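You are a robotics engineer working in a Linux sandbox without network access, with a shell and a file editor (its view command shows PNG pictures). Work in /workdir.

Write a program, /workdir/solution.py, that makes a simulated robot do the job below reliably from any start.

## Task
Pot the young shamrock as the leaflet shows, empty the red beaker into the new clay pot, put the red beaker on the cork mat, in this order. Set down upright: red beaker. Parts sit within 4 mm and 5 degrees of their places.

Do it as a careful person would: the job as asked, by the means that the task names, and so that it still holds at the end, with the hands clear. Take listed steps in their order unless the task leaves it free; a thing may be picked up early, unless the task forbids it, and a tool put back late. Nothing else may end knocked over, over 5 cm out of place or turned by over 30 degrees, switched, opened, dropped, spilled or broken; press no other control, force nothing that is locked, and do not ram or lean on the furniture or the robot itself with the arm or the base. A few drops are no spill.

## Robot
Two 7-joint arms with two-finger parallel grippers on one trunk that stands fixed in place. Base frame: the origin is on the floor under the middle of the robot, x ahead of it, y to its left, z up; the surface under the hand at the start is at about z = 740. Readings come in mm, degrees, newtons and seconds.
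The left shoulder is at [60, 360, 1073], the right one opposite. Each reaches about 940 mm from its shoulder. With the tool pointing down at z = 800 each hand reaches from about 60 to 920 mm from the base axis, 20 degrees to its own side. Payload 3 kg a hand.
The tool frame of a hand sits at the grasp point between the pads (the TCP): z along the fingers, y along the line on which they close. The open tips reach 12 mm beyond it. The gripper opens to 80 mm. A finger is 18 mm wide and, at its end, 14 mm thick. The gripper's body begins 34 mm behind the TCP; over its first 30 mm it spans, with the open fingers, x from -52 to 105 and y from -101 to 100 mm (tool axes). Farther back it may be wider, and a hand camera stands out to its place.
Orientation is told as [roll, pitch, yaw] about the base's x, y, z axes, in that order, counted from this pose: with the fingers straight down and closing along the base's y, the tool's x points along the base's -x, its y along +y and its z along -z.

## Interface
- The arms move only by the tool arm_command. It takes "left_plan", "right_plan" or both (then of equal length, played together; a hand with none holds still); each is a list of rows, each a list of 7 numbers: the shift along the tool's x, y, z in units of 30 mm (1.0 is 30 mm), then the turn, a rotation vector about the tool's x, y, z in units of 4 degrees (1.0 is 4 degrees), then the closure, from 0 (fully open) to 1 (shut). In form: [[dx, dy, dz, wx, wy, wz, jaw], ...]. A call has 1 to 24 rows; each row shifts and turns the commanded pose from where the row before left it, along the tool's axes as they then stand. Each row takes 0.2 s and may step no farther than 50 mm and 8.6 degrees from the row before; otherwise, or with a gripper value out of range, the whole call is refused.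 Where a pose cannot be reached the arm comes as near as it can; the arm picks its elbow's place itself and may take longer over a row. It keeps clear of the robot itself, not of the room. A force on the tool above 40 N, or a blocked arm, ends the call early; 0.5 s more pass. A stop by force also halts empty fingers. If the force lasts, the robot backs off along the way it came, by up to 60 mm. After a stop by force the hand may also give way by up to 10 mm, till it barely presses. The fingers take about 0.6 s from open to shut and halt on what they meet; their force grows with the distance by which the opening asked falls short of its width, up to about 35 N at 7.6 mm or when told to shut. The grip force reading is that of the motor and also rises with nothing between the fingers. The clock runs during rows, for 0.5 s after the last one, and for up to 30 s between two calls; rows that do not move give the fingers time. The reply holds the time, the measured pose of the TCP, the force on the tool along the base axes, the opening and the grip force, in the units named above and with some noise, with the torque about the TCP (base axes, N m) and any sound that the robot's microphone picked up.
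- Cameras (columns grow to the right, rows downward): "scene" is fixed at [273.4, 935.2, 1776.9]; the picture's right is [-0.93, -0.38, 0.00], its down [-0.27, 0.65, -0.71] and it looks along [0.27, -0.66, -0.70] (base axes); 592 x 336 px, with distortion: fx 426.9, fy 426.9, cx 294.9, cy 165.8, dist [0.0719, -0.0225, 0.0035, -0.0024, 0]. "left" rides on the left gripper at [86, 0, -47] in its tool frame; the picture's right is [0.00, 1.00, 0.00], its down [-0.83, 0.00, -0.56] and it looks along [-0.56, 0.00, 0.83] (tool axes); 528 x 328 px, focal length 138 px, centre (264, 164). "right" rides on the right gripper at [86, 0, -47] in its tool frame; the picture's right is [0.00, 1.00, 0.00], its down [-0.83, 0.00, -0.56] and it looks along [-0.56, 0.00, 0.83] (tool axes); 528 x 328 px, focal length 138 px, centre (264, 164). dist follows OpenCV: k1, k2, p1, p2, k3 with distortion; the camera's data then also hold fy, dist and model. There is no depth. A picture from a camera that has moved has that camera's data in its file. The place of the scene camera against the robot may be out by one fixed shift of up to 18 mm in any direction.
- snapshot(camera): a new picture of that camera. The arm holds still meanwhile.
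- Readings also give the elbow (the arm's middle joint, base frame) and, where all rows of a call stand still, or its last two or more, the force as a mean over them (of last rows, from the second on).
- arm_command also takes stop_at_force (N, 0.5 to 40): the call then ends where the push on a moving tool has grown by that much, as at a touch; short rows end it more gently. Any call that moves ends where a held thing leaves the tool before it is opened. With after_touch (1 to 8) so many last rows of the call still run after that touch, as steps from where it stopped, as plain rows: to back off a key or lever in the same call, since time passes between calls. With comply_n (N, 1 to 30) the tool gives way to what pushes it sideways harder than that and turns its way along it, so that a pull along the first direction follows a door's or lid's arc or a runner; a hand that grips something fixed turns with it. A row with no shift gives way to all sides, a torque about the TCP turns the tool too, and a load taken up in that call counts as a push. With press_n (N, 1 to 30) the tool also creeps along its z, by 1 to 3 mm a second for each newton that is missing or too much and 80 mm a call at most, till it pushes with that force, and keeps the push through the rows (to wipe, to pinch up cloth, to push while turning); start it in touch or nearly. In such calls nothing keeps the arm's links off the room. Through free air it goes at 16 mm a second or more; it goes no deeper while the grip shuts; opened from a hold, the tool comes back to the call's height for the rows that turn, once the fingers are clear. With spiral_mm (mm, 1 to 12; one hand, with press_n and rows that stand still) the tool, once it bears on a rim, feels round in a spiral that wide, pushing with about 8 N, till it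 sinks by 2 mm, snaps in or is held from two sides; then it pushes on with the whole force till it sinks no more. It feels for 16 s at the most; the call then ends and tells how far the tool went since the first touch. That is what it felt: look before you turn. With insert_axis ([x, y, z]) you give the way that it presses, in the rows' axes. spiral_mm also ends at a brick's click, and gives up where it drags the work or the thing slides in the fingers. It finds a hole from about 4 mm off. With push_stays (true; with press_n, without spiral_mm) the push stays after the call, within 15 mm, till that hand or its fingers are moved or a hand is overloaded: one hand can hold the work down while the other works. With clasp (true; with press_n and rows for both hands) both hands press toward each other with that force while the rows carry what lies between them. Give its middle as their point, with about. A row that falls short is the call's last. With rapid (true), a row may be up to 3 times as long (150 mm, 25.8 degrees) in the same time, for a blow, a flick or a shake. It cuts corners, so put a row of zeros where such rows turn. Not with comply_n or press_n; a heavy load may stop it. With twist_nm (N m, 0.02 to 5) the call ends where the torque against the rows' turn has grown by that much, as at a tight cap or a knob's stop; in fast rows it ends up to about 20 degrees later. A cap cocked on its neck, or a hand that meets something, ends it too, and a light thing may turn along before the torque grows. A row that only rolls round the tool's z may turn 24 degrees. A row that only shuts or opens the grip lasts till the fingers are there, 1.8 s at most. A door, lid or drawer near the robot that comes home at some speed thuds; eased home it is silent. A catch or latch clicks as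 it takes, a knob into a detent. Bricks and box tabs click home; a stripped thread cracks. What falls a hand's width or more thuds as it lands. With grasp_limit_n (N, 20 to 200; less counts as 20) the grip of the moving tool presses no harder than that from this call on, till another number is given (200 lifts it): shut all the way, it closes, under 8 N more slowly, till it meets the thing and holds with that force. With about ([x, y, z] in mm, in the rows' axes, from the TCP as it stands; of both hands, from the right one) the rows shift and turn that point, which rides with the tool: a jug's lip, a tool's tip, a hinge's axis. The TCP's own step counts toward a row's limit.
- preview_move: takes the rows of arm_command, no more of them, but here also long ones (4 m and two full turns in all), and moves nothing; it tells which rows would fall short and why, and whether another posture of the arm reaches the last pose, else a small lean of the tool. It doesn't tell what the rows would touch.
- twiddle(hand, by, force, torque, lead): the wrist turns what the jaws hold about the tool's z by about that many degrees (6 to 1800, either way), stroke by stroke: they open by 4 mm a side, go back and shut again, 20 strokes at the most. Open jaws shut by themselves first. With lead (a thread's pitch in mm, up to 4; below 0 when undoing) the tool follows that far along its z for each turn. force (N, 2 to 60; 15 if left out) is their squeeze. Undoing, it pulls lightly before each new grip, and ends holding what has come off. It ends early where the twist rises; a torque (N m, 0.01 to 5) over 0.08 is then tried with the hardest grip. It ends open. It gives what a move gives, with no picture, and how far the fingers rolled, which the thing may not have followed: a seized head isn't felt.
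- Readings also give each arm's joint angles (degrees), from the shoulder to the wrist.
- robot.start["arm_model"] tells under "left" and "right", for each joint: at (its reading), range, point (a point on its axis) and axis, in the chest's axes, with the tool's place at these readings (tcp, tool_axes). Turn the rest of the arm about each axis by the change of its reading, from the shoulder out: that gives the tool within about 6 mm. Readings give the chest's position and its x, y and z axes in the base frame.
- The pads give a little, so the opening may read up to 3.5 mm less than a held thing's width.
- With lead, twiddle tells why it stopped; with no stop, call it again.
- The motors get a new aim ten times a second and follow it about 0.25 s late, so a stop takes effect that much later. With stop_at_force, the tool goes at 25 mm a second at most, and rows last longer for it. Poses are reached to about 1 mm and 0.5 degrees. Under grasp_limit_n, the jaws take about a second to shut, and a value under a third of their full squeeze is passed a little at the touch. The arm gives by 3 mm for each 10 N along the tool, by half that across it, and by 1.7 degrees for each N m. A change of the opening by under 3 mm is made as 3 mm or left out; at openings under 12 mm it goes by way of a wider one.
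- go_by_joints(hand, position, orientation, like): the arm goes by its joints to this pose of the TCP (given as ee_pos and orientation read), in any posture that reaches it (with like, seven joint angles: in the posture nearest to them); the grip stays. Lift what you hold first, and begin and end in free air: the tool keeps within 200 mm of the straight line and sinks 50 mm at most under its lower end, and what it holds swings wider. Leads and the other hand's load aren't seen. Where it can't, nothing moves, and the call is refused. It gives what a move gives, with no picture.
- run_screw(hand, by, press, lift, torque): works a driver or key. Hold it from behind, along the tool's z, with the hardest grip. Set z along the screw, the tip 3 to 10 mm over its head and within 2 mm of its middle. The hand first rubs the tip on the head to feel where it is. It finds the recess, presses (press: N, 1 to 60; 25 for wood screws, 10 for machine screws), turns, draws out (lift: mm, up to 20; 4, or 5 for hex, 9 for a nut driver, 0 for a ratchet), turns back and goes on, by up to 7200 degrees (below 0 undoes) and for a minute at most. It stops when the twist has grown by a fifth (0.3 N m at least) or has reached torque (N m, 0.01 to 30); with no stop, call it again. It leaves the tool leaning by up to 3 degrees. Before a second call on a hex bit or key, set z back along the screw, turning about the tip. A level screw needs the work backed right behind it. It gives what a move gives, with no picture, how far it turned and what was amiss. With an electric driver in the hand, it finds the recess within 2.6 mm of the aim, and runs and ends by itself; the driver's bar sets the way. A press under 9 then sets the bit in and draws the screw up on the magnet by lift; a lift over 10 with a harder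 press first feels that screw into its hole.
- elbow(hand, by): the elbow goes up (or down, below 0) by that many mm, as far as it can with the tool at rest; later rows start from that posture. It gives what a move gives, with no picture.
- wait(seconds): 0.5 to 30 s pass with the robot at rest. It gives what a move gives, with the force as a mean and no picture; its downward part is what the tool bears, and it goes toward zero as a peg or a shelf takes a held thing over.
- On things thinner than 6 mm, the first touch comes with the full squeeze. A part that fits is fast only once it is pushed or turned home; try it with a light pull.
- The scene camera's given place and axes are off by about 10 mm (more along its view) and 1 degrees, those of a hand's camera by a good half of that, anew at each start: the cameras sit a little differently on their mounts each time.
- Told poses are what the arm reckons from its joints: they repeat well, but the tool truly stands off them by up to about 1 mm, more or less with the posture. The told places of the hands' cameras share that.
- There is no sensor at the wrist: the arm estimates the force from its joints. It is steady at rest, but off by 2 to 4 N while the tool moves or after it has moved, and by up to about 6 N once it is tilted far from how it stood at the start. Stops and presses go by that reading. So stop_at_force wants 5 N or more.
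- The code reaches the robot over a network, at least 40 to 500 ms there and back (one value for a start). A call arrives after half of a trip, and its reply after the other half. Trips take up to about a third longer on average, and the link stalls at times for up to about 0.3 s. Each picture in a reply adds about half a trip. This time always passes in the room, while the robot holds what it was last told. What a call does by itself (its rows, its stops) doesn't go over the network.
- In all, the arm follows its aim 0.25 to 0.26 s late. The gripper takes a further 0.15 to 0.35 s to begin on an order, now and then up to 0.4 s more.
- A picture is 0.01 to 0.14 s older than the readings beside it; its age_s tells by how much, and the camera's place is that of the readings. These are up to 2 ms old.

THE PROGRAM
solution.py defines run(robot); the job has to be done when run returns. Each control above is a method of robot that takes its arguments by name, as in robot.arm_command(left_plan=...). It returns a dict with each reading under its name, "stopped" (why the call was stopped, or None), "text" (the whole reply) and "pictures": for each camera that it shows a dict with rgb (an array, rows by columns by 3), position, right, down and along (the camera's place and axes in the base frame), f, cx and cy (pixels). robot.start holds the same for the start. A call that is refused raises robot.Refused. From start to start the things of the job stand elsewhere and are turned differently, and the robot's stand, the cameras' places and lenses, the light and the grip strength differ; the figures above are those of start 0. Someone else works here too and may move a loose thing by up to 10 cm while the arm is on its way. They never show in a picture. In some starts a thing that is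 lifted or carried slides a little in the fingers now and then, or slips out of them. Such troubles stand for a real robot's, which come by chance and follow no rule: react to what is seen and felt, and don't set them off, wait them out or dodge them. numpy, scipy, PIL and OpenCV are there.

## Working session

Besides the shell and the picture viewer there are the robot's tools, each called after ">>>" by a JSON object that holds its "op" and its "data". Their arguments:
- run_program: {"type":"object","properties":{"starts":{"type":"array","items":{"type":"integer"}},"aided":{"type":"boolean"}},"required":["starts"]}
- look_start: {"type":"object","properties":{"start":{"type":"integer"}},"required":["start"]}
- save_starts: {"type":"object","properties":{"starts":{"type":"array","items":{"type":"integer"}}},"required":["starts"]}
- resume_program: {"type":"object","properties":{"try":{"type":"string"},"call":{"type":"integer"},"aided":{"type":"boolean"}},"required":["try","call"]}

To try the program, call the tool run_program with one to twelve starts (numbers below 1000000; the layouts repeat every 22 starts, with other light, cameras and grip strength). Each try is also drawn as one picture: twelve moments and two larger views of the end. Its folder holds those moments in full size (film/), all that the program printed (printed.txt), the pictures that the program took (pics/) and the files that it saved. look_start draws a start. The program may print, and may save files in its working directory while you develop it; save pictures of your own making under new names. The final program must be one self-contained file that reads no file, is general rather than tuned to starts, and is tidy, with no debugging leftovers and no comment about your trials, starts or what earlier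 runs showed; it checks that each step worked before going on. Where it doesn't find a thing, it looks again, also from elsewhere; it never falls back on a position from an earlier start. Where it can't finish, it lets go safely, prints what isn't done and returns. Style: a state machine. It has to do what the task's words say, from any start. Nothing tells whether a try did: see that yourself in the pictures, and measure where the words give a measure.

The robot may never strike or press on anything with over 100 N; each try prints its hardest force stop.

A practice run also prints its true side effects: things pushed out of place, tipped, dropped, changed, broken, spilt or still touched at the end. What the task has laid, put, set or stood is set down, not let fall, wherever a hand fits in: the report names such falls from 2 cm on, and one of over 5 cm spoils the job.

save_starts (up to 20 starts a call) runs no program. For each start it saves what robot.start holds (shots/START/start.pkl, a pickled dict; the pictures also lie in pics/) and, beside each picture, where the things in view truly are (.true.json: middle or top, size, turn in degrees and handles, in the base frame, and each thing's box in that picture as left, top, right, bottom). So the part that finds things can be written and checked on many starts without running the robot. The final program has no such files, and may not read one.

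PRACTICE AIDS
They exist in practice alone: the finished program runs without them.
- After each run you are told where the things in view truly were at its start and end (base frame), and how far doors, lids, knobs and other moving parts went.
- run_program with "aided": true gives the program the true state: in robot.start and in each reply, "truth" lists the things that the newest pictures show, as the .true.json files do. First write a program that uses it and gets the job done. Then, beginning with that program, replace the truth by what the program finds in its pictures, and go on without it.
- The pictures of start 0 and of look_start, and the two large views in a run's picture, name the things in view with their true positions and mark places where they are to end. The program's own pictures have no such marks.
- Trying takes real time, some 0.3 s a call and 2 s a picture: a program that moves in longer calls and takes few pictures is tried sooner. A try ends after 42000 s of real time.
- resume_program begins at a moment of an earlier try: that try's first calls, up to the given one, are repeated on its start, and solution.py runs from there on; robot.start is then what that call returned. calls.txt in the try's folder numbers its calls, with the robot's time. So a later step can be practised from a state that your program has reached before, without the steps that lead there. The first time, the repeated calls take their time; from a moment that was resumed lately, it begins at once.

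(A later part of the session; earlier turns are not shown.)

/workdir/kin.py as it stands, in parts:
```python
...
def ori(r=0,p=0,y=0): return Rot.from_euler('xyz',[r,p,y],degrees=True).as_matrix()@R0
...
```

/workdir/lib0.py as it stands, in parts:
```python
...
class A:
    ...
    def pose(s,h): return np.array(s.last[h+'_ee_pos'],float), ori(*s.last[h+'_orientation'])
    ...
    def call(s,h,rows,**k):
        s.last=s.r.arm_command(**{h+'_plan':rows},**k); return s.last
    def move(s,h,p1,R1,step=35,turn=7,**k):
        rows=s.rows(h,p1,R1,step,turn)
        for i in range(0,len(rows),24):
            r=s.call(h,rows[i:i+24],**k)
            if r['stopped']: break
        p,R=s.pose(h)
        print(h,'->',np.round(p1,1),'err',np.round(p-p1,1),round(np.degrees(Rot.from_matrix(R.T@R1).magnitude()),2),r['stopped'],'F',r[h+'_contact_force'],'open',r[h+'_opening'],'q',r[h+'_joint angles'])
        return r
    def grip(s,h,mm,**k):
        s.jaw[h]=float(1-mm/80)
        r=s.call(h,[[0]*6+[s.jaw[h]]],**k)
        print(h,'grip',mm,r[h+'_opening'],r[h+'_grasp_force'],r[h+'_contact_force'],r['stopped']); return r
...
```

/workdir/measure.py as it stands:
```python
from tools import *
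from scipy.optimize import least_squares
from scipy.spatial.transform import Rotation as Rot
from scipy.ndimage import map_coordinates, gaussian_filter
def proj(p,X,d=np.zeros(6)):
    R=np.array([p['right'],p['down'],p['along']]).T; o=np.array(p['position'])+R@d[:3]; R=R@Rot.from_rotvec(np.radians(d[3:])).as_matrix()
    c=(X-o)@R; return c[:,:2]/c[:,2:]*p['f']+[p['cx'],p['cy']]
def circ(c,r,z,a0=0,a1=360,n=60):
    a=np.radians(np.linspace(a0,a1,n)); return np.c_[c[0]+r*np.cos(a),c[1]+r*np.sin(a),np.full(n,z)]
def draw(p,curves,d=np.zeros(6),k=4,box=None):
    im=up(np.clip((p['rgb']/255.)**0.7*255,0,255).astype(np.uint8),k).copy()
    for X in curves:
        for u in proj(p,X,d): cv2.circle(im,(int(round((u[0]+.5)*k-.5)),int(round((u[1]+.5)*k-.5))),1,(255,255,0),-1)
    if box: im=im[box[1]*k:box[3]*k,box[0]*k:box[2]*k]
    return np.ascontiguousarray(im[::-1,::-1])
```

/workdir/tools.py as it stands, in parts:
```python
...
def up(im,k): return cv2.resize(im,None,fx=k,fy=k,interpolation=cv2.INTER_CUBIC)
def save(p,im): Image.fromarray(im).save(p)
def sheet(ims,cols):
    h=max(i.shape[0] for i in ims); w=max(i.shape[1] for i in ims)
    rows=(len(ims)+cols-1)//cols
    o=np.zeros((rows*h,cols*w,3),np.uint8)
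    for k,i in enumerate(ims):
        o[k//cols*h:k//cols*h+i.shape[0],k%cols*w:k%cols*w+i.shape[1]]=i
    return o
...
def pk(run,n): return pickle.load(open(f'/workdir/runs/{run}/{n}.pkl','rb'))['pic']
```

View /workdir/tmp/a.png

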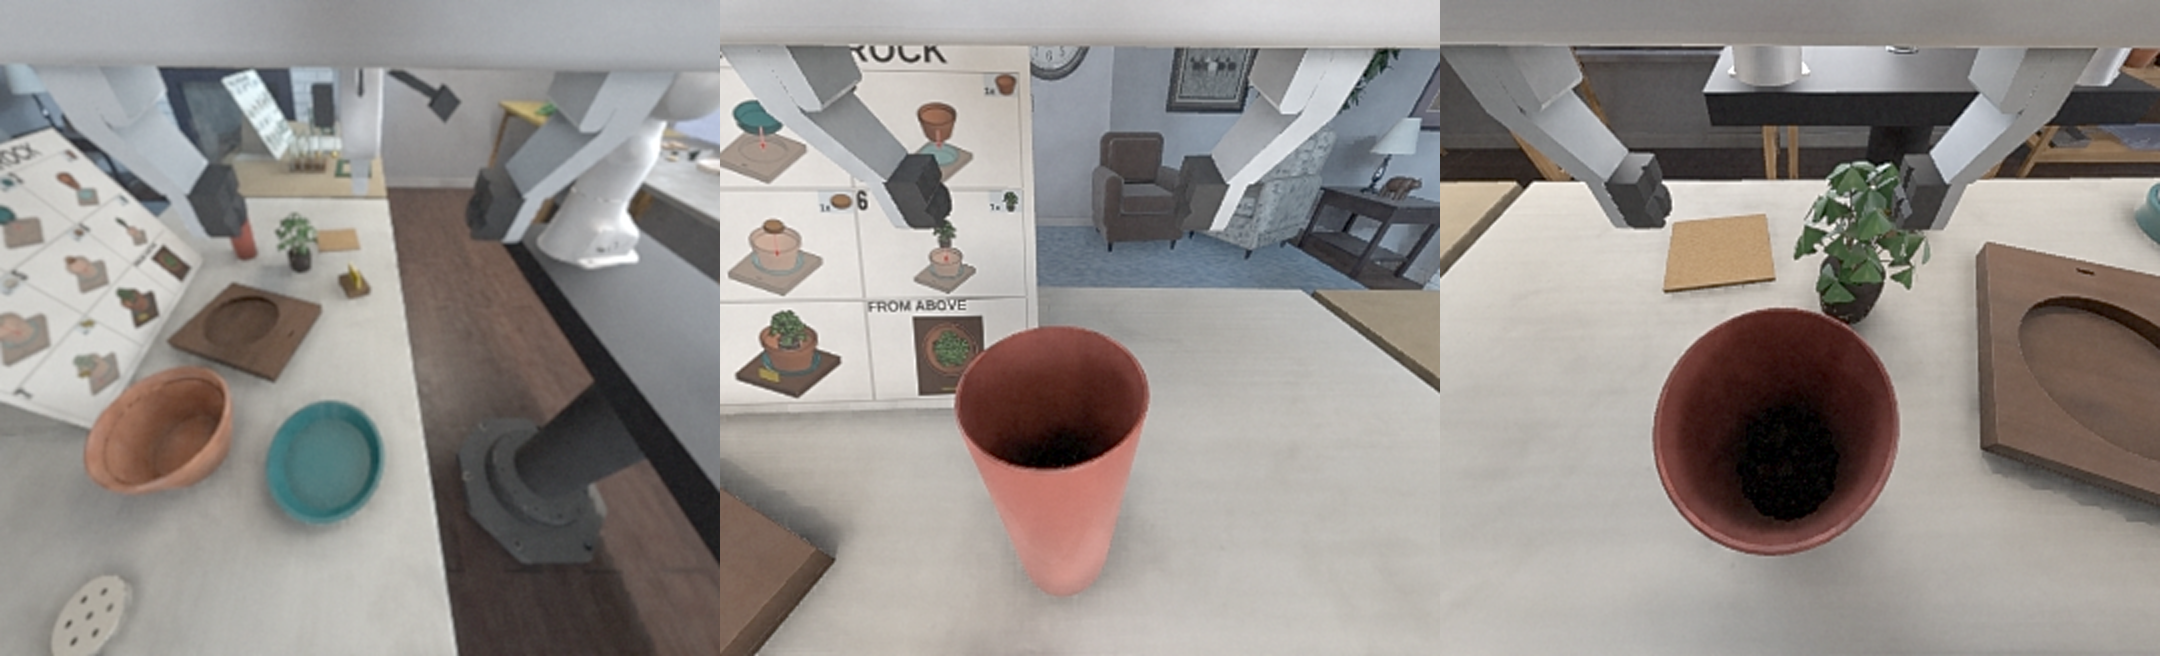

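View /workdir/runs/005_start0/film.png

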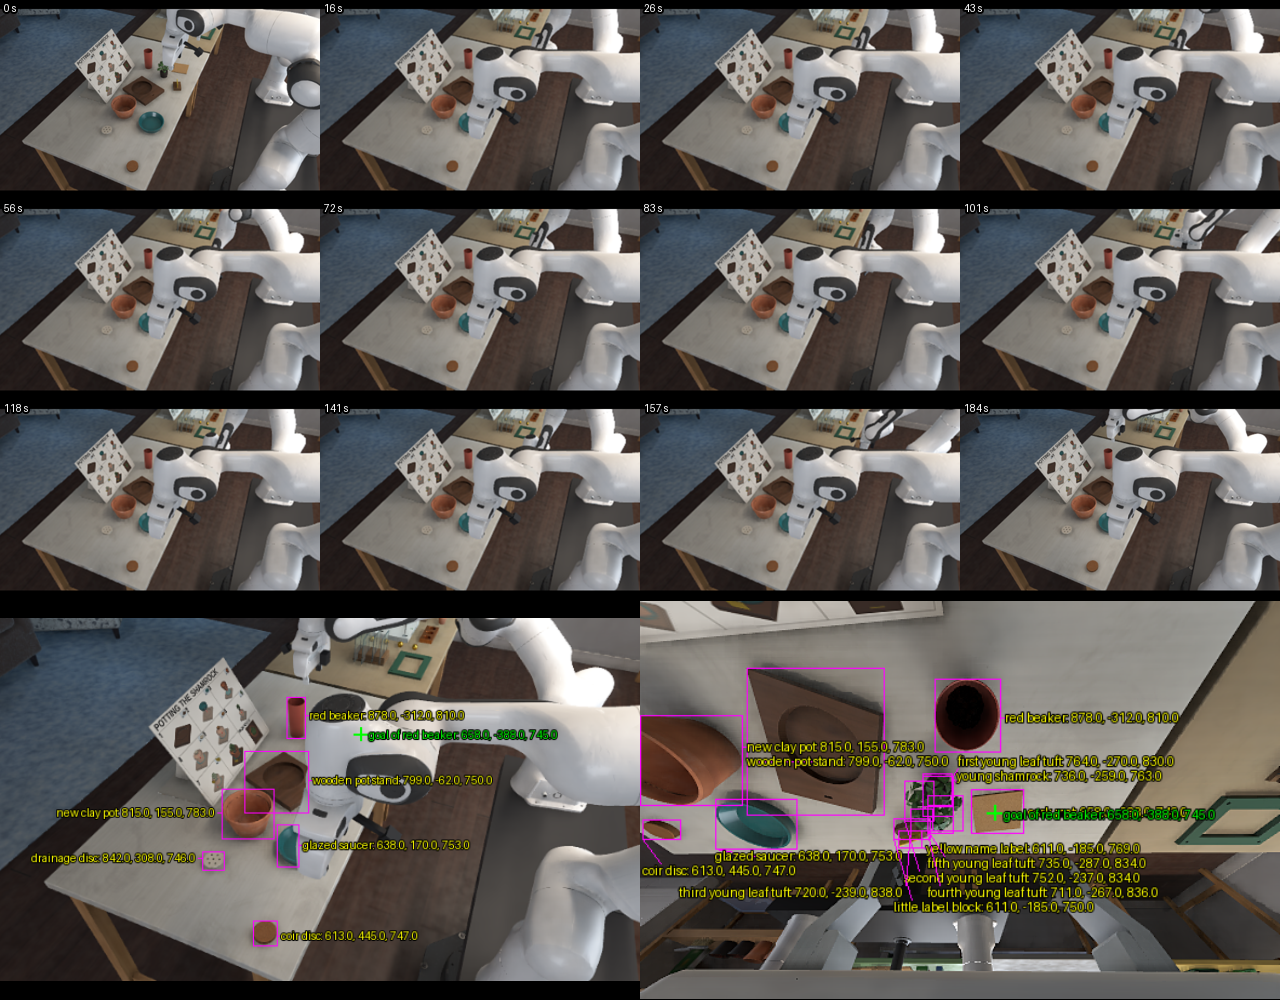

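```bash
cd /workdir; cat >> measure.py <<'E'
def seg(a,b,n=20,m=.08): 
    t=np.linspace(m,1-m,n)[:,None]; return np.array(a)*(1-t)+np.array(b)*t
def find(p,X,d,reach):
    im=gaussian_filter(p['rgb'].astype(float),(.5,.5,0)); u=proj(p,X,d); t=np.gradient(u,axis=0); n=np.c_[-t[:,1],t[:,0]]; n/=np.linalg.norm(n,axis=1)[:,None]
    s=np.arange(-reach,reach+.01,.1); P=u[:,None]+s[None,:,None]*n[:,None]
    g=0
    for c in range(3):
        f=lambda Q:map_coordinates(im[...,c],[Q[...,1],Q[...,0]],order=3)
        g=g+(f(P+.5*n[:,None])-f(P-.5*n[:,None]))**2
    k=g.argmax(1); ok=(k>0)&(k<len(s)-1)&(g.max(1)>6)&(u>4).all(1)&(u[:,0]<523)&(u[:,1]<290)
    return u+s[k][:,None]*n,n,ok
def fit(model,x0,sig,reaches=(8,5,3,2,1.5,1.5)):
    x=np.array(x0,float)
    for re in reaches:
        E=[find(p,X,x[:6],re) for p,X in model(x)]
        def res(y): return np.concatenate([(((proj(p,X,y[:6])-e[0])*e[1]).sum(1))[e[2]] for (p,X),e in zip(model(y),E)]+[(y-x0)/sig*.3])
        r=least_squares(res,x,loss='cauchy',f_scale=re/5); x=r.x
    print('rms',np.median(np.abs(r.fun))); return x
E
python3 -c "
from measure import *
r='004_start0'
P={n:pk(r,n) for n in 'saucer_top saucer_side saucer_side0 pot_side pot_top drain_top coir_top coir_side'.split()}
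for p in P.values(): p['cx']-=.5; p['cy']-=.5
def model(x):
    s=(638,170); c=(815,155); o=[]
    sr,sz,si,sf,sfz,sb,pr,pz,pc,pcz,pb,pf,pfz,pi,piz=x[6:]
    o+=[(P['saucer_top'],circ(s,sr,sz)),(P['saucer_top'],circ(s,si,sz,60,300)),(P['saucer_top'],circ(s,sf,sfz,-120,120))]
    o+=[(P['saucer_side0'],circ(s,sr,sz,-80,80)),(P['saucer_side0'],circ(s,si,sz,100,260)),(P['saucer_side0'],circ(s,sb,740,130,230)),(P['saucer_side'],circ(s,sb,740,130,230)),(P['pot_side'],circ(s,sf,sfz,-40,40)),(P['pot_side'],circ(s,sr,sz,-40,40))]
    o+=[(P['pot_top'],circ(c,pr,pz,-110,110)),(P['pot_top'],circ(c,pi,piz,-110,110)),(P['pot_top'],circ(c,pf,pfz,90,270)),(P['pot_side'],circ(c,pb,740,110,250)),(P['pot_side'],circ(c,pc,pcz,130,230)),(P['saucer_top'],circ(c,pb,740,110,250)),(P['pot_top'],circ(s,sr,sz,-40,40))]
    o+=[(P['coir_top'],circ((613,445),28,753,-80,80)),(P['coir_top'],circ((613,445),28,740,110,250)),(P['coir_side'],circ((613,445),28,740,110,250)),(P['drain_top'],circ((842,308),28,752,-80,80))]
    return o
x0=np.r_[-2,3,-3,0,0,0,71.5,767,66,54,745,63,71,826,68,810,46,41,747,61,810]
x=fit(model,x0,np.r_[[5]*3,[1]*3,1,1,3,3,3,3,1,1,1,3,3,3,3,3,3],(4,3,2,1.5,1.5)); print(x[:6].round(2)); print(dict(zip('sr,sz,si,sf,sfz,sb,pr,pz,pc,pcz,pb,pf,pfz,pi,piz'.split(','),x[6:].round(1).tolist())))
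M=model(x)
save('tmp/a.png',sheet([draw(P[n],[X for p,X in M if p is P[n]],x[:6],k=3,box=(150,80,380,250)) for n in ('saucer_top','saucer_side0','pot_top','pot_side')],2))
P={n:pk(r,n) for n in 'stand_top slot plant_top label_top label_side'.split()}
for p in P.values(): p['cx']-=.5; p['cy']-=.5
def model(x):
    o=[]; rr,ry,sy,sw,sl,dz=x[6:12]
    for n,c in (('stand_top',x[12:15]),('slot',x[15:18]),('plant_top',x[12:15])):
        R=Rot.from_euler('z',c[2],degrees=True).as_matrix(); T=lambda X:np.array(X)@R.T+[c[0],c[1],0]
        o+=[(P[n],T(circ((0,ry),rr,761))),(P[n],T(seg((88,104,761),(-88,104,761))))]
        if n!='plant_top': o+=[(P[n],T(seg((88,104,761),(88,-104,761)))),(P[n],T(seg((-88,104,761),(-88,-104,761)))),(P[n],T(circ((0,ry),rr,dz,30,150)))]
        if n=='slot': o+=[(P[n],T(seg((88,-104,761),(-88,-104,761))))]+[(P[n],T(seg((sl,sy+a*sw,761),(-sl,sy+a*sw,761)))) for a in (1,-1)]+[(P[n],T(seg((a*sl,sy+sw,761),(a*sl,sy-sw,761)))) for a in (1,-1)]
    return o
x0=np.r_[0,0,0,0,0,0,66,20,-80,3,9,745,799,-62,-110,720,-42,-110]
x=fit(model,x0,np.r_[[5]*3,[1]*3,3,5,5,1,1,3,.5,.5,.5,.5,.5,.5],(10,8,6,4,3,2,1.5,1.5)); print(x.round(2))
M=model(x)
save('tmp/b.png',sheet([draw(P[n],[X for p,X in M if p is P[n]],x[:6],k=3,box=(90,0,440,270)) for n in ('stand_top','slot')],2))
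"
```

```text
rms 0.20769081938132752
[-2.49  3.29 -3.    0.73 -0.27 -0.45]
{'sr': 71.6, 'sz': 766.4, 'si': 65.8, 'sf': 54.7, 'sfz': 744.5, 'sb': 63.4, 'pr': 70.1, 'pz': 825.7, 'pc': 68.7, 'pcz': 808.7, 'pb': 46.3, 'pf': 42.2, 'pfz': 747.9, 'pi': 60.3, 'piz': 809.9}
rms 0.33300024176618126
[  -1.75    4.48    3.48    1.09   -1.88    0.83   64.91   18.28  -76.12
    3.24    7.79  747.26  802.46  -68.94 -111.12  719.91  -41.91 -106.81]
```

View /workdir/tmp/b.png

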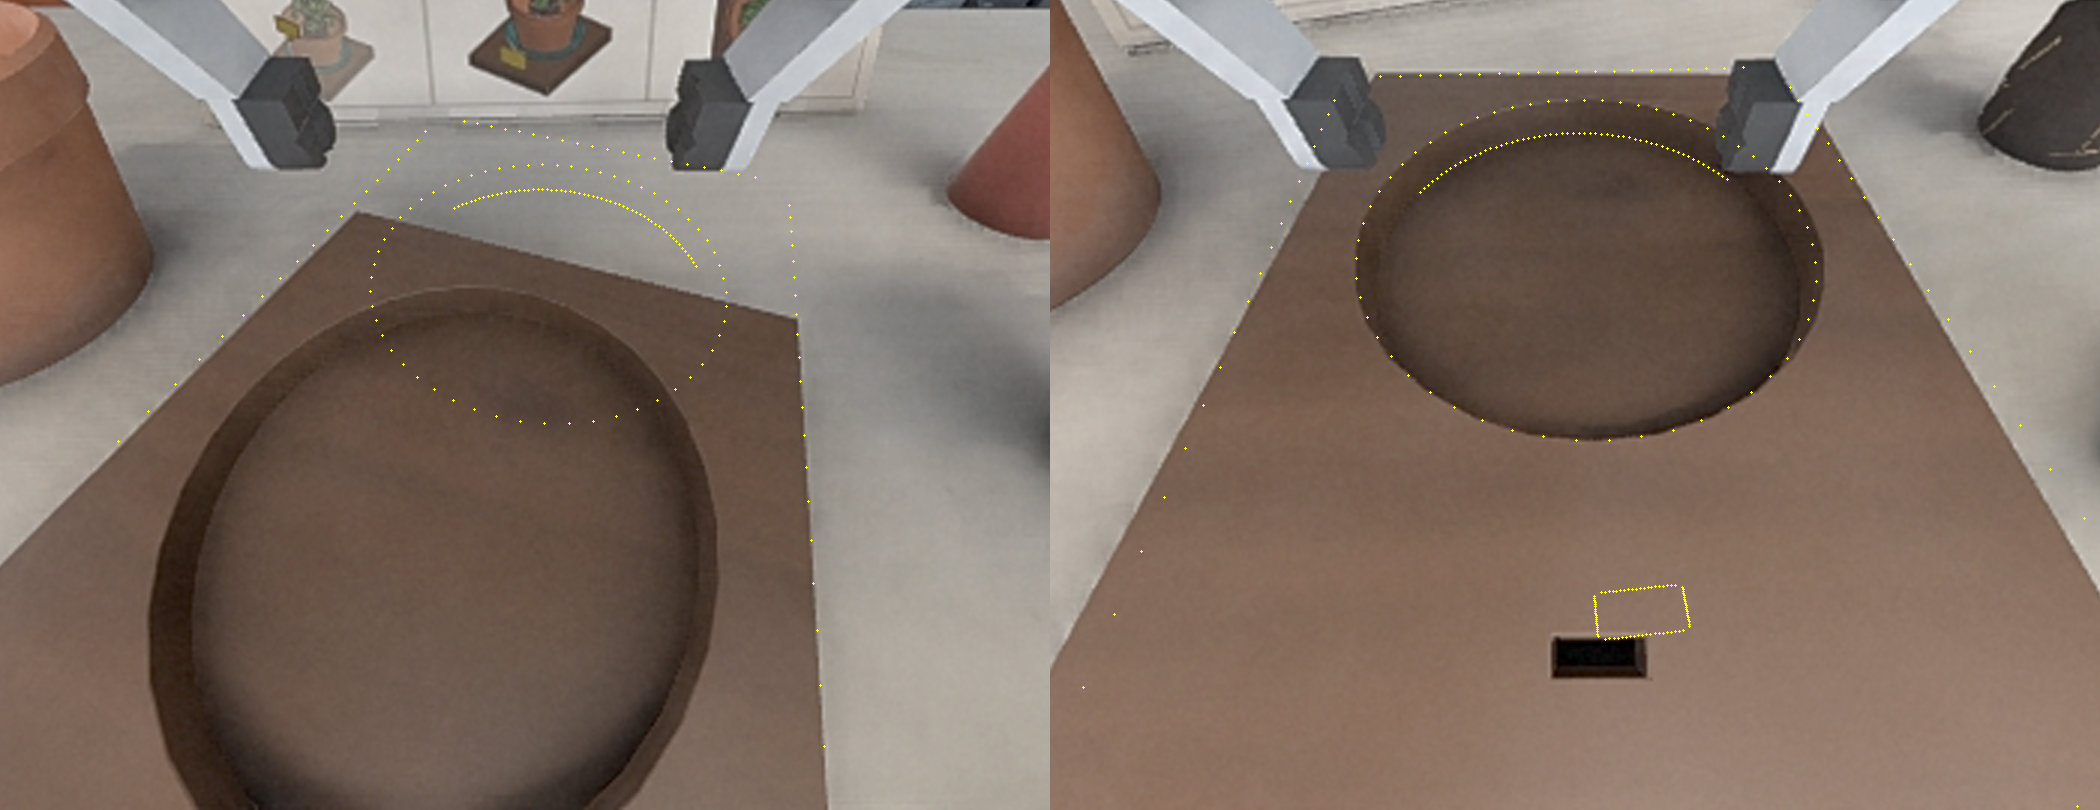

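```bash
cd /workdir; python3 -c "
from measure import *
r='004_start0'
P={n:pk(r,n) for n in 'stand_top slot plant_top label_top label_side'.split()}
for p in P.values(): p['cx']-=.5; p['cy']-=.5
def model(x):
    o=[]; rr,ry,sy,sw,sl,dz,r2,top=x[6:14]
    for n,c in (('stand_top',x[17:20]),('slot',x[17:20]),('plant_top',x[14:17])):
        R=Rot.from_euler('z',c[2],degrees=True).as_matrix(); T=lambda X:np.array(X)@R.T+[c[0],c[1],0]
        o+=[(P[n],T(circ((0,ry),rr,top))),(P[n],T(seg((88,104,top),(-88,104,top))))]
        o+=[(P[n],T(seg((-88,104,top),(-88,-104,top))))]
        if n!='plant_top': o+=[(P[n],T(seg((88,104,top),(88,-104,top)))),(P[n],T(circ((0,ry),r2,dz,0,180)))]
        if n=='slot': o+=[(P[n],T(seg((88,-104,top),(-88,-104,top))))]+[(P[n],T(seg((sl,sy+a*sw,top),(-sl,sy+a*sw,top)))) for a in (1,-1)]+[(P[n],T(seg((a*sl,sy+sw,top),(a*sl,sy-sw,top)))) for a in (1,-1)]
    return o
x0=np.r_[0,0,0,0,0,0,66,18,-83,3.2,8,747,66,761,799,-62,-110,720,-42,-110]
x=fit(model,x0,np.r_[[5]*3,[1]*3,3,5,5,1,1,3,3,.3,.5,.5,.5,.5,.5,.5],(10,8,6,4,3,2,1.5,1.5)); print(x.round(2))
M=model(x)
ims=[draw(P[n],[X for p,X in M if p is P[n]],x[:6],k=3,box=(90,0,440,270)) for n in ('stand_top','slot')]
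R=Rot.from_euler('z',-66,degrees=True).as_matrix(); T=lambda X:np.array(X)@R.T+[611,-185,0]
L=[T(seg(a,b,8,0)) for a,b in [((-28,-2,791),(28,-2,791)),((-28,-2,761),(28,-2,761)),((-28,-2,791),(-28,-2,761)),((28,-2,791),(28,-2,761)),((-34,-25,761),(34,-25,761)),((-34,25,761),(34,25,761))]]
ims+=[draw(P[n],L,x[:6],k=10,box=(220,145,320,225)) for n in ('label_top','label_side')]
save('tmp/b.png',sheet(ims,2))
"
```

```text
rms 0.1079837884397348
[-7.1000e+00 -8.1000e-01 -6.1000e-01  1.7000e-01  4.0000e-02 -4.5000e-01
  6.7460e+01  1.5690e+01 -8.7370e+01  2.5300e+00  7.7600e+00  7.2609e+02
  1.0000e+02  7.6101e+02  7.9899e+02 -6.1070e+01 -1.0968e+02  7.2013e+02
 -4.2130e+01 -1.0945e+02]
```

View /workdir/tmp/b.png

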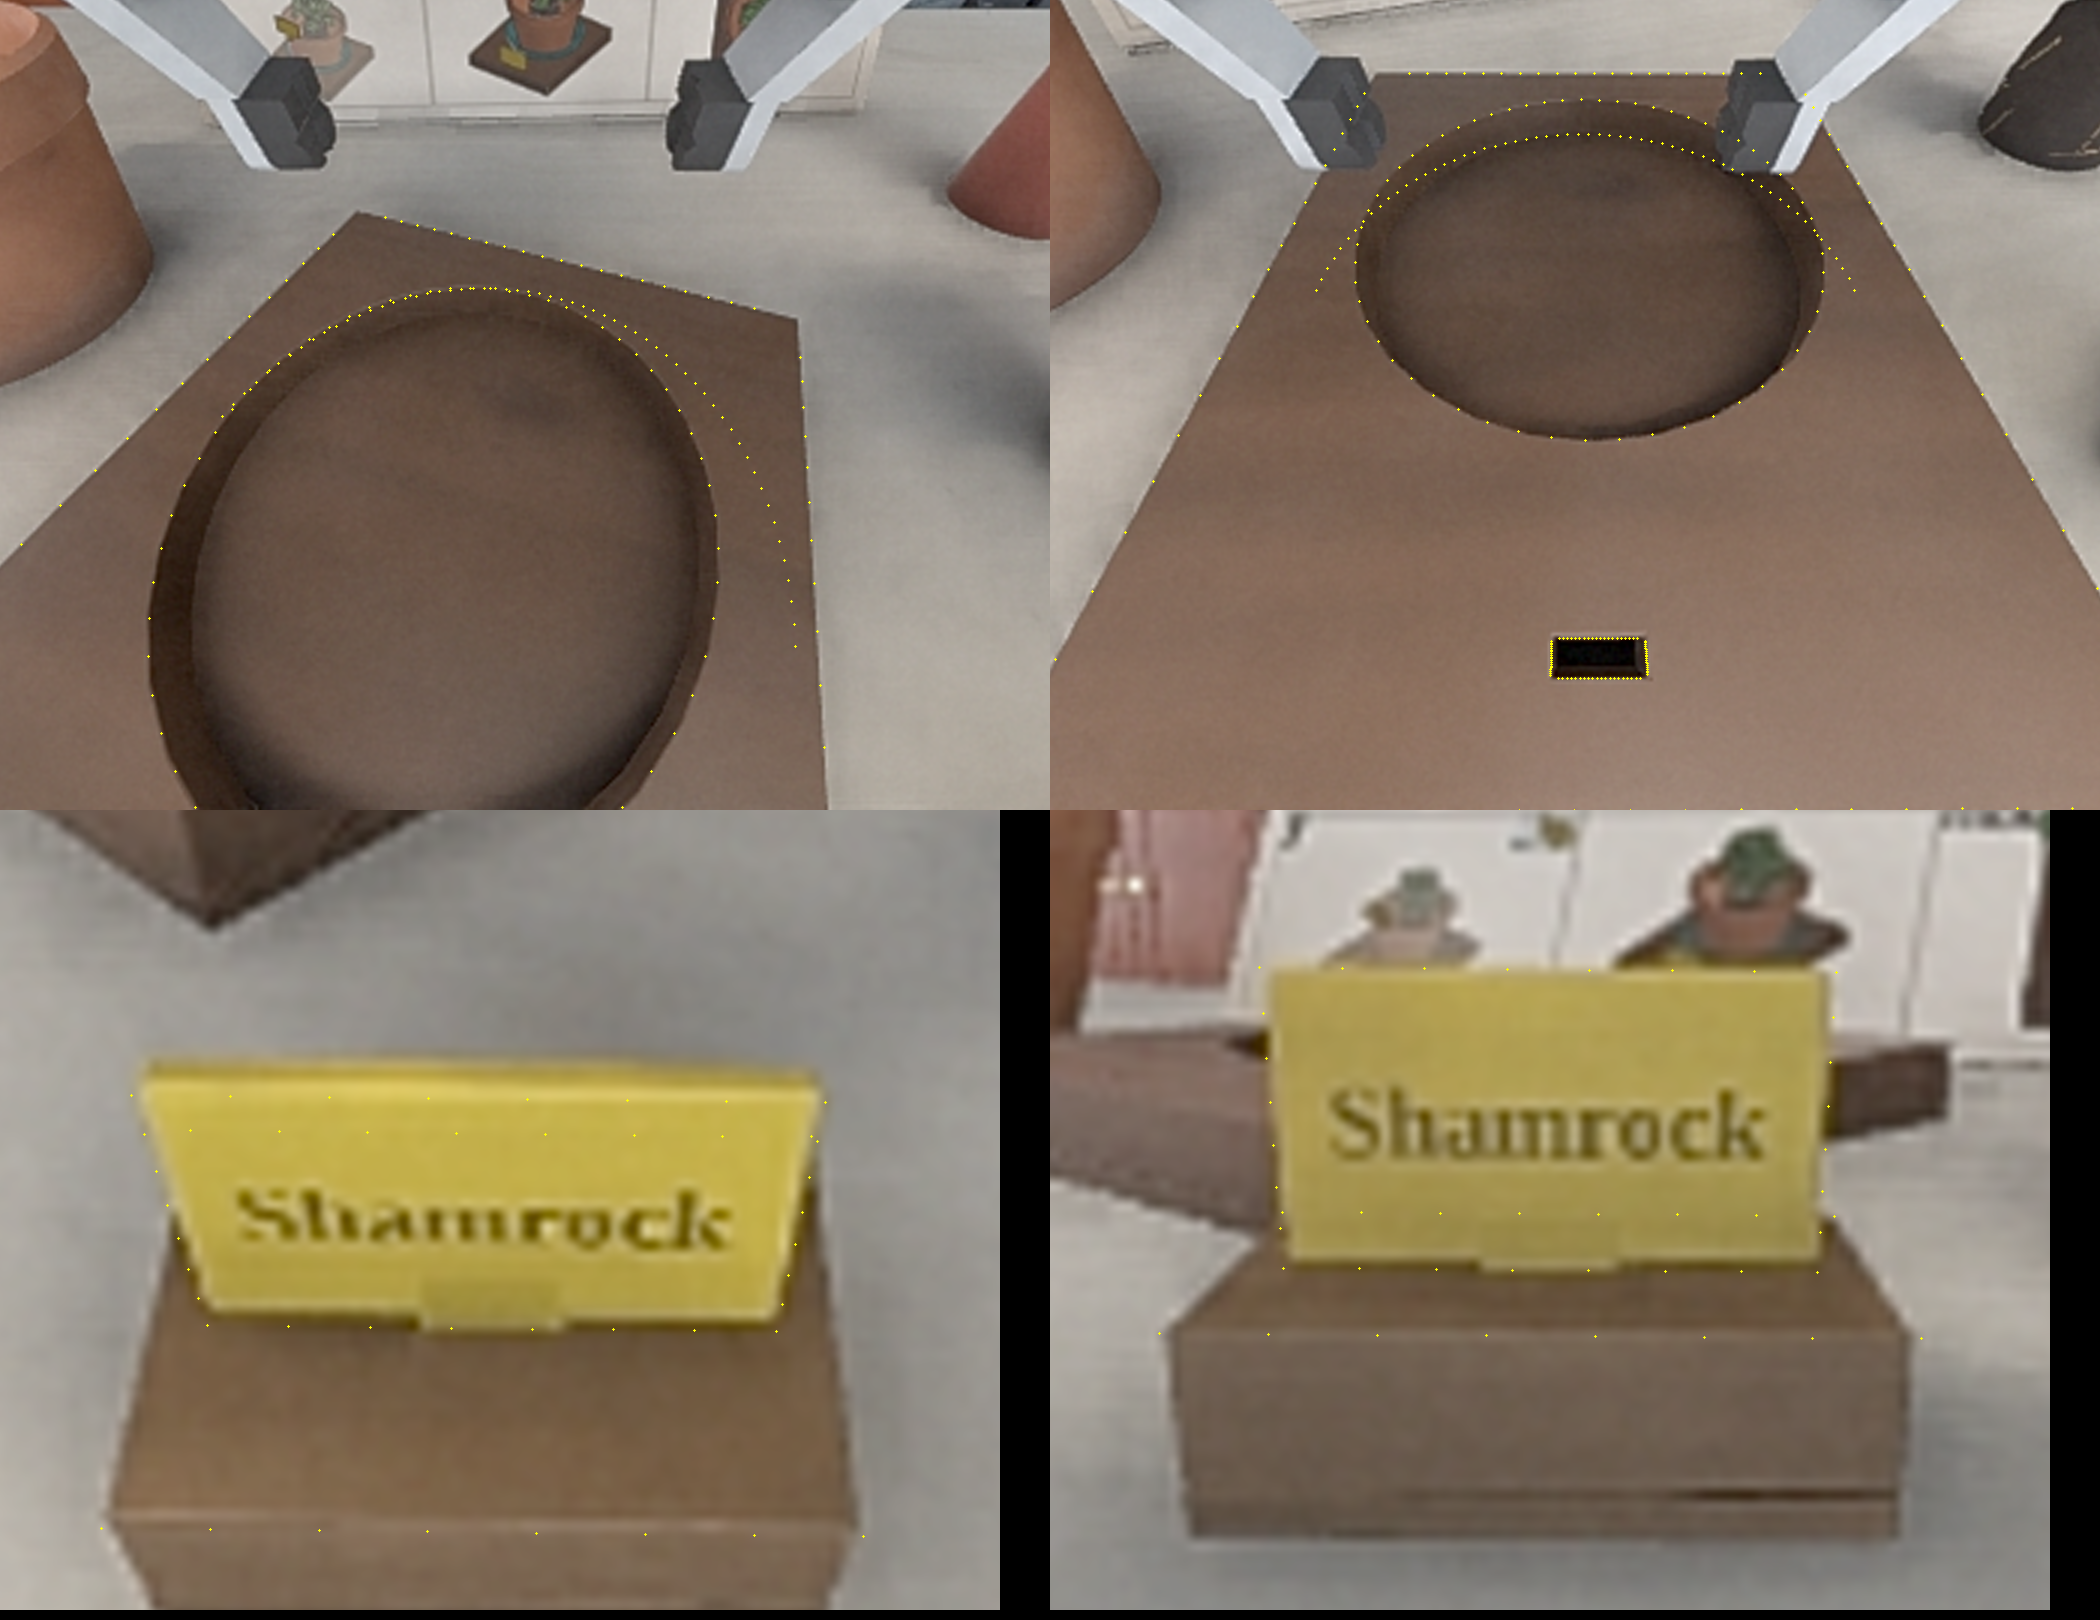

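```bash
cd /workdir
cat >> lib0.py <<'E'
    def T(s,name,cam=None,pic=None):
        if cam:
            r=s.r.snapshot(camera=cam)
            if pic: pickle.dump(dict(pic=r['pictures'][cam],reading={k:v for k,v in r.items() if k!='pictures'}),open(pic+'.pkl','wb'))
        else: r=s.r.start
        for t in r['truth']:
            if t['name']==name and 'centre' in t: return t
def rim(c,r,z,az,tilt,flip):
    a,t=np.radians([az,tilt]); e=np.array([np.cos(a),np.sin(a),0]); Z=np.array([0,0,1.])
    zt=-np.cos(t)*Z-np.sin(t)*e; yt=flip*(np.cos(t)*e-np.sin(t)*Z)
    return np.array([c[0],c[1],z])+r*e, np.c_[np.cross(yt,zt),yt,zt]
def recess(t):
    y=np.radians(t['yaw']); return np.array(t['centre'][:2])+16*np.array([-np.sin(y),np.cos(y)])
def show(t): print('   TRUE',t and (t['name'],t['centre'],t.get('yaw'),t.get('tilt'),t.get('foot_top_z')))
Z=np.array([0,0,1.])
E
cat lib0.py > solution.py; cat >> solution.py <<'E'
def run(robot):
    a=A(robot); h='left'
    a.move('right',[480,-450,1100],ori())
    def rimmove(name,r,z,tilt,over,az1,az2,zp,tag):
        t=a.T(name,h); p,R=rim(t['centre'],r,740+z,az1,tilt,1)
        a.grip(h,30)
        a.move(h,p+Z*120,R); t=a.T(name,h); show(t); p,R=rim(t['centre'],r,740+z,az1,tilt,1)
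        p=p+R[:,2]*(over-12)
        a.move(h,p-R[:,2]*35,R); a.move(h,p,R,step=10)
        a.grip(h,0); show(a.T(name,h))
        a.move(h,p+Z*60,R,step=15); show(a.T(name,h,tag+'_held'))
        print(a.last[h+'_opening'])
        c=recess(a.T('wooden pot stand',h) or a.T('wooden pot stand','scene')); p,R=rim(c,r,zp+z,az2,tilt,1); p=p+R[:,2]*(over-12)
        a.move(h,p+Z*60,R); show(a.T(name,h,tag+'_over'))
        c=recess(a.T('wooden pot stand',h)); print(c); p,R=rim(c,r,zp+z,az2,tilt,1); p=p+R[:,2]*(over-12)
        a.move(h,p+Z*25,R); a.move(h,p-Z*6,R,step=3,stop_at_force=5); show(a.T(name,h,tag+'_down'))
        a.grip(h,14); show(a.T(name,h))
        p,R=a.pose(h); a.move(h,p-R[:,2]*40,R,step=15); a.move(h,p+Z*120,R); show(a.T(name,h,tag+'_end'))
    rimmove('glazed saucer',68.7,26.4,27,9,90,90,746,'saucer')
    rimmove('new clay pot',67.5,86,14,17,130,90,750,'pot')
    for name,th in (('drainage disc',12),('coir disc',13)):
        R=ori(0,0,90)
        a.grip(h,80)
        a.move(h,[600,400,950],ori(0,0,45))
        c=a.T(name,h)['centre']
        a.move(h,[c[0],c[1],860],R); c=a.T(name,h)['centre']
        a.move(h,[c[0],c[1],790],R);a.move(h,[c[0],c[1],740+th+12-5],R,step=10)
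        a.grip(h,0,grasp_limit_n=20)
        a.move(h,[c[0],c[1],900],R,step=20); show(a.T(name,h,name[:4]+'_held')); print(a.last[h+'_opening'])
        R=ori(); a.move(h,[690,50,900],R); c=a.T('new clay pot',h)['centre']
        a.move(h,[c[0],c[1],820],R); a.move(h,[c[0],c[1],795],R,step=3,stop_at_force=5); show(a.T(name,h,name[:4]+'_down'))
        a.grip(h,60); a.call(h,[[0]*6+[a.jaw[h]]]*2); show(a.T(name,h,name[:4]+'_end'))
        a.move(h,[c[0],c[1],900],R); show(a.T(name,h,name[:4]+'_top'))
    a.move(h,[480,400,1100],ori())
E
```

```text
(no output)
```

>>> {"op": "run_program", "data": {"starts": [4], "aided": true}}

```text
start 4: the program ran to its end; ended at 95 s after 86 calls; force stops 0; side effects: none; picture: runs/006_start4/film.png
truly, at the start (base frame, mm): wooden pot stand middle [677.0, 42.0, 750.0], turned -63.0 degrees; yellow name label middle [623.0, -138.0, 769.0], turned -99.0 degrees; glazed saucer middle [651.0, 270.0, 753.0], turned -168.0 degrees; new clay pot middle [854.0, 396.0, 783.0], turned 87.0 degrees; drainage disc middle [583.0, 439.0, 746.0], turned -116.0 degrees; coir disc middle [717.0, 411.0, 747.0], turned 50.0 degrees; young shamrock middle [745.0, -314.0, 763.0], turned 125.0 degrees; red beaker middle [787.0, -162.0, 810.0], turned 85.0 degrees; cork mat top [589.0, -290.0, 745.0], turned -87.0 degrees; first young leaf tuft middle [722.0, -296.0, 830.0], turned to 0.0 degrees (shut -45.0, open 60.0); second young leaf tuft middle [723.0, -330.0, 834.0], turned to 0.0 degrees (shut -45.0, open 60.0); fifth young leaf tuft middle [754.0, -288.0, 834.0], turned to 0.0 degrees (shut -45.0, open 60.0); third young leaf tuft middle [754.0, -338.0, 838.0], turned to 0.0 degrees (shut -45.0, open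 60.0); fourth young leaf tuft middle [772.0, -314.0, 836.0], turned to 0.0 degrees (shut -45.0, open 60.0); little label block middle [623.0, -138.0, 750.0], turned -99.0 degrees; cork mat middle [589.0, -290.0, 743.0], turned -87.0 degrees
truly, at the end (base frame, mm): wooden pot stand middle [677.0, 42.0, 750.0], turned -63.0 degrees; yellow name label middle [623.0, -138.0, 769.0], turned -99.0 degrees; glazed saucer middle [692.0, 51.0, 759.0], turned -168.0 degrees; new clay pot middle [692.0, 48.0, 795.0], turned 48.0 degrees; drainage disc middle [593.0, 372.0, 746.0], turned -123.0 degrees; coir disc middle [693.0, 49.0, 765.0], turned -40.0 degrees; young shamrock middle [745.0, -314.0, 763.0], turned 125.0 degrees; red beaker middle [787.0, -162.0, 810.0], turned 85.0 degrees; cork mat top [589.0, -290.0, 745.0], turned -87.0 degrees; second young leaf tuft middle [723.0, -330.0, 834.0], turned to 0.0 degrees (shut -45.0, open 60.0); first young leaf tuft middle [722.0, -296.0, 830.0], turned to 0.0 degrees (shut -45.0, open 60.0); third young leaf tuft middle [754.0, -338.0, 838.0], turned to 0.0 degrees (shut -45.0, open 60.0); cork mat middle [589.0, -290.0, 743.0], turned -87.0 degrees; fifth young leaf tuft middle [754.0, -288.0, 834.0], turned to 0.0 degrees (shut -45.0, open 60.0); fourth young leaf tuft middle [772.0, -314.0, 836.0], turned to 0.0 degrees (shut -45.0, open 60.0)
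truly, parts that move: first young leaf tuft turns from -45 (shut) to 60 (open) degrees: 0 at the start, 0 to 0 on the way, 0 at the end; second young leaf tuft turns from -45 (shut) to 60 (open) degrees: 0 at the start, 0 to 0 on the way, 0 at the end; fifth young leaf tuft turns from -45 (shut) to 60 (open) degrees: 0 at the start, 0 to 0 on the way, 0 at the end; third young leaf tuft turns from -45 (shut) to 60 (open) degrees: 0 at the start, 0 to 0 on the way, 0 at the end; fourth young leaf tuft turns from -45 (shut) to 60 (open) degrees: 0 at the start, 0 to 0 on the way, 0 at the end
8] 0.22 stopped in row 8 (left hand): the force on the tool changed by as much as was asked; the commanded pose now lies on the row's line, as far along as the tool got F [-1.0, 0.8, -0.1] open 0.3 q [24.5, 47.4, 2.1, 88.0, -2.1, 44.6, 27.6]
   TRUE ('drainage disc', [593.0, 372.0, 746.0], -123.0, 0, [740.0, 752.0])
left grip 60 59.7 0.1 [-1.0, 1.2, -0.2] None
   TRUE ('drainage disc', [593.0, 372.0, 746.0], -123.0, 0, [740.0, 752.0])
left -> [692.  48. 900.] err [ 0.1 -0.1 -0.2] 0.41 None F [1.2, 0.7, 0.9] open 59.7 q [24.3, 38.1, 2.5, 88.7, -1.8, 53.1, 27.0]
   TRUE ('drainage disc', [593.0, 372.0, 746.0], -123.0, 0, [740.0, 752.0])
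left grip 80 79.7 0.0 [1.6, 0.6, 0.9] None
left -> [600 400 950] err [-1.  -0.1  0.8] 0.17 None F [1.3, 0.9, 1.8] open 79.7 q [8.5, 8.0, -12.9, 127.8, 2.6, 44.3, 38.8]
left -> [717. 411. 860.] err [ 0.3 -0.3 -0.9] 0.37 None F [-0.1, 1.0, 0.0] open 79.7 q [10.0, 35.7, -16.0, 101.4, 13.0, 44.9, 77.9]
left -> [717. 411. 790.] err [-0.5  1.2  0.7] 0.32 None F [0.6, 1.1, 0.3] open 79.7 q [8.5, 43.0, -14.0, 100.5, 15.3, 38.3, 76.3]
left -> [717. 411. 760.] err [-0.1 -0.5 -0.6] 0.32 None F [0.6, -0.4, 1.3] open 79.7 q [7.9, 46.8, -13.0, 99.1, 16.0, 35.9, 75.6]
left grip 0 53.7 20.0 [0.7, -0.4, 1.1] None
left -> [717. 411. 900.] err [-0.2  0.1  0.2] 0.35 None F [2.8, -0.4, 0.7] open 53.7 q [10.7, 31.5, -17.0, 101.8, 12.1, 48.3, 78.2]
   TRUE ('coir disc', [717.0, 412.0, 887.0], 50.0, 0, [881.0, 894.0])
53.7
left -> [690  50 900] err [-0.6  0.7 -0.8] 0.3 None F [1.3, 0.2, 1.1] open 53.7 q [22.7, 37.7, 4.3, 89.5, -3.2, 53.2, 27.8]
left -> [692.  48. 820.] err [-0.3 -1.1  0.7] 0.22 None F [1.3, -0.5, 0.5] open 53.7 q [23.1, 45.7, 3.9, 88.3, -3.7, 46.3, 28.2]
left -> [692.  48. 795.] err [ 0.5 -0.2  8.5] 0.1 stopped in row 8 (left hand): the force on the tool changed by as much as was asked; the commanded pose now lies on the row's line, as far along as the tool got F [1.4, 0.0, 0.0] open 53.7 q [23.2, 47.6, 3.7, 87.8, -3.8, 44.8, 28.3]
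   TRUE ('coir disc', [693.0, 48.0, 791.0], -40.0, 0, [784.0, 798.0])
left grip 60 59.7 0.0 [0.5, 0.4, -0.3] None
   TRUE ('coir disc', [693.0, 49.0, 765.0], -40.0, 0, [759.0, 772.0])
left -> [692.  48. 900.] err [-1.   0.4 -0.7] 0.46 None F [0.1, 0.4, 0.4] open 59.7 q [23.0, 37.9, 4.0, 89.3, -3.2, 52.7, 28.5]
   TRUE ('coir disc', [693.0, 49.0, 765.0], -40.0, 0, [759.0, 772.0])
left -> [ 480  400 1100] err [1.2 0.1 0.6] 0.22 None F [1.1, -0.5, 0.0] open 59.7 q [3.9, -23.3, -8.5, 138.1, -3.6, 65.0, -2.7]
```

```bash
cd /workdir; cut -c1-330 runs/006_start4/printed.txt | sed 's/ q \[.*//; s/stopped in row/ROW/; s/(left hand).*got//' | head -62; python3 -c "
from tools import *
r='006_start4'
f=lambda n:up((255*(pk(r,n)['rgb'][::-1,::-1][:,:]/255.)**.8).astype(np.uint8),1.2)
save('tmp/a.png',sheet([f(n) for n in 'saucer_held saucer_over saucer_down pot_held pot_over pot_end coir_held coir_down coir_top'.split()],3))
"
```

```text
right -> [ 480 -450 1100] err [-0.1  0.5 -0.1] 0.14 None F [3.1, 1.1, 1.1] open 79.9
left grip 30 30.0 0.1 [0.4, 0.7, 1.0] None
left -> [651.  338.7 886.4] err [ 0.  -0.4 -0.2] 0.22 None F [0.8, 0.1, 2.0] open 30.0
   TRUE ('glazed saucer', [651.0, 270.0, 753.0], -168.0, 0, [740.0, 767.0])
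left -> [651.  356.  800.3] err [-1.   0.  -0.5] 0.25 None F [0.9, 0.6, 1.2] open 30.0
left -> [651.  340.1 769.1] err [0.9 0.7 0.4] 0.2 None F [0.4, 0.6, 1.8] open 30.0
left grip 0 4.6 34.0 [1.0, 0.2, 1.1] None
   TRUE ('glazed saucer', [650.0, 271.0, 754.0], -168.0, 0, [740.0, 767.0])
left -> [651.  340.1 829.1] err [-0.5 -0.8 -0.2] 0.51 None F [0.2, 0.6, -2.1] open 4.6
   TRUE ('glazed saucer', [649.0, 273.0, 800.0], -169.0, 11, [770.0, 830.0])
4.6
left -> [691.3 119.3 835.1] err [-0.5  0.5  2.2] 0.57 None F [0.6, 0.8, -1.7] open 4.6
   TRUE ('glazed saucer', [689.0, 53.0, 809.0], -169.0, 11, [780.0, 839.0])
[691.25610439  49.263848  ]
left -> [691.3 119.3 800.1] err [-0.1 -0.2 -0.1] 0.14 None F [-0.1, 0.1, -1.6] open 4.6
left -> [691.3 119.3 769.1] err [ 0.2  0.2 21.9] 0.24 ROW 6  F [-0.4, 0.5, -1.6] open 4.6
   TRUE ('glazed saucer', [690.0, 52.0, 767.0], -169.0, 7, [743.0, 791.0])
left grip 14 14.6 0.0 [-0.4, 0.5, -0.5] None
   TRUE ('glazed saucer', [692.0, 51.0, 760.0], -168.0, 0, [746.0, 773.0])
left -> [691.7 137.7 826.7] err [-0.2  0.1 -0.3] 0.1 None F [0.8, 0.9, 0.2] open 14.6
left -> [691.6 119.4 911.1] err [-0.3 -0.3 -0.7] 0.14 None F [-0.3, 0.1, -0.6] open 14.6
   TRUE ('glazed saucer', [692.0, 51.0, 760.0], -168.0, 0, [746.0, 773.0])
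left grip 30 29.4 0.1 [-0.6, 0.3, 0.2] None
left -> [810.6 447.7 946. ] err [-0.  -1.6  1.2] 0.32 None F [2.1, -0.4, -0.5] open 29.4
   TRUE ('new clay pot', [854.0, 396.0, 783.0], 87.0, 0, [740.0, 826.0])
left -> [805.9 453.3 855.1] err [0.3 1.1 0.3] 0.32 None F [0.4, 1.3, 0.1] open 29.4
left -> [811.4 446.8 821.1] err [-0.5  0.6 -0.5] 0.22 None F [-0.1, 2.1, 0.7] open 29.4
left grip 0 7.6 34.1 [0.5, 0.6, 1.3] None
   TRUE ('new clay pot', [857.0, 395.0, 790.0], 88.0, 6, [736.0, 843.0])
left -> [811.4 446.8 881.1] err [-0.4 -0.1 -0.2] 0.14 None F [0.6, 0.0, -2.7] open 7.6
   TRUE ('new clay pot', [857.0, 393.0, 850.0], 88.0, 7, [796.0, 905.0])
7.6
left -> [691.3 115.6 891.1] err [ 0.5 -0.2  1.6] 0.57 None F [0.4, 0.3, -3.8] open 7.6
   TRUE ('new clay pot', [693.0, 44.0, 863.0], 48.0, 7, [808.0, 918.0])
[691.25610439  49.263848  ]
left -> [691.3 115.6 856.1] err [ 0.4  0.1 -0. ] 0.22 None F [0.8, -0.2, -2.6] open 7.6
left -> [691.3 115.6 825.1] err [0.6 0.4 5.4] 0.14 ROW 11  F [-0.4, 1.1, -1.4] open 7.6
   TRUE ('new clay pot', [693.0, 46.0, 800.0], 48.0, 7, [746.0, 854.0])
left grip 14 14.6 0.2 [0.5, -0.5, 3.5] None
   TRUE ('new clay pot', [693.0, 46.0, 795.0], 48.0, 0, [752.0, 838.0])
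left -> [691.3 124.7 870.6] err [ 0.   1.1 -2.1] 0.14 None F [0.0, 0.0, 1.0] open 14.6
left -> [691.3 115.1 951.8] err [-0.5 -0.2  0. ] 0.0 None F [2.4, 0.2, 0.6] open 14.6
   TRUE ('new clay pot', [692.0, 48.0, 795.0], 48.0, 0, [752.0, 838.0])
left grip 80 79.9 0.0 [2.2, 0.3, 0.8] None
left -> [600 400 950] err [-0.2  0.4 -1.1] 0.22 None F [-0.4, 0.9, -1.4] open 79.9
left -> [583. 439. 860.] err [-0.7 -0.4  0.2] 0.37 None F [0.5, 0.9, 0.5] open 79.9
left -> [583. 439. 790.] err [ 0.5 -0.1  0.6] 0.3 None F [0.1, 1.3, -0.1] open 79.9
left -> [583. 439. 759.] err [ 0.  -0.5 -0.4] 0.37 None F [-0.5, -0.5, 1.0] open 79.9
left grip 0 0.3 0.1 [-0.3, -0.4, 1.4] None
left -> [583. 439. 900.] err [-0.5  0.6  0.3] 0.3 None F [0.9, 0.1, 0.2] open 0.3
   TRUE ('drainage disc', [593.0, 372.0, 746.0], -123.0, 0, [740.0, 752.0])
0.3
left -> [690  50 900] err [0.8 0.5 1.3] 0.25 None F [-0.7, 1.4, -0.8] open 0.3
left -> [692.  48. 820.] err [ 0.  -0.3  0.3] 0.22 None F [-0.4, 0.6, 0.7] open 0.3
left -> [692.  48. 795.] err [ 0.  -0.3  8.8] 0.22 ROW 8  F [-1.0, 0.8, -0.1] open 0.3
   TRUE ('drainage disc', [593.0, 372.0, 746.0], -123.0, 0, [740.0, 752.0])
left grip 60 59.7 0.1 [-1.0, 1.2, -0.2] None
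   TRUE ('drainage disc', [593.0, 372.0, 746.0], -123.0, 0, [740.0, 752.0])
left -> [692.  48. 900.] err [ 0.1 -0.1 -0.2] 0.41 None F [1.2, 0.7, 0.9] open 59.7
   TRUE ('drainage disc', [593.0, 372.0, 746.0], -123.0, 0, [740.0, 752.0])
left grip 80 79.7 0.0 [1.6, 0.6, 0.9] None
left -> [600 400 950] err [-1.  -0.1  0.8] 0.17 None F [1.3, 0.9, 1.8] open 79.7
```

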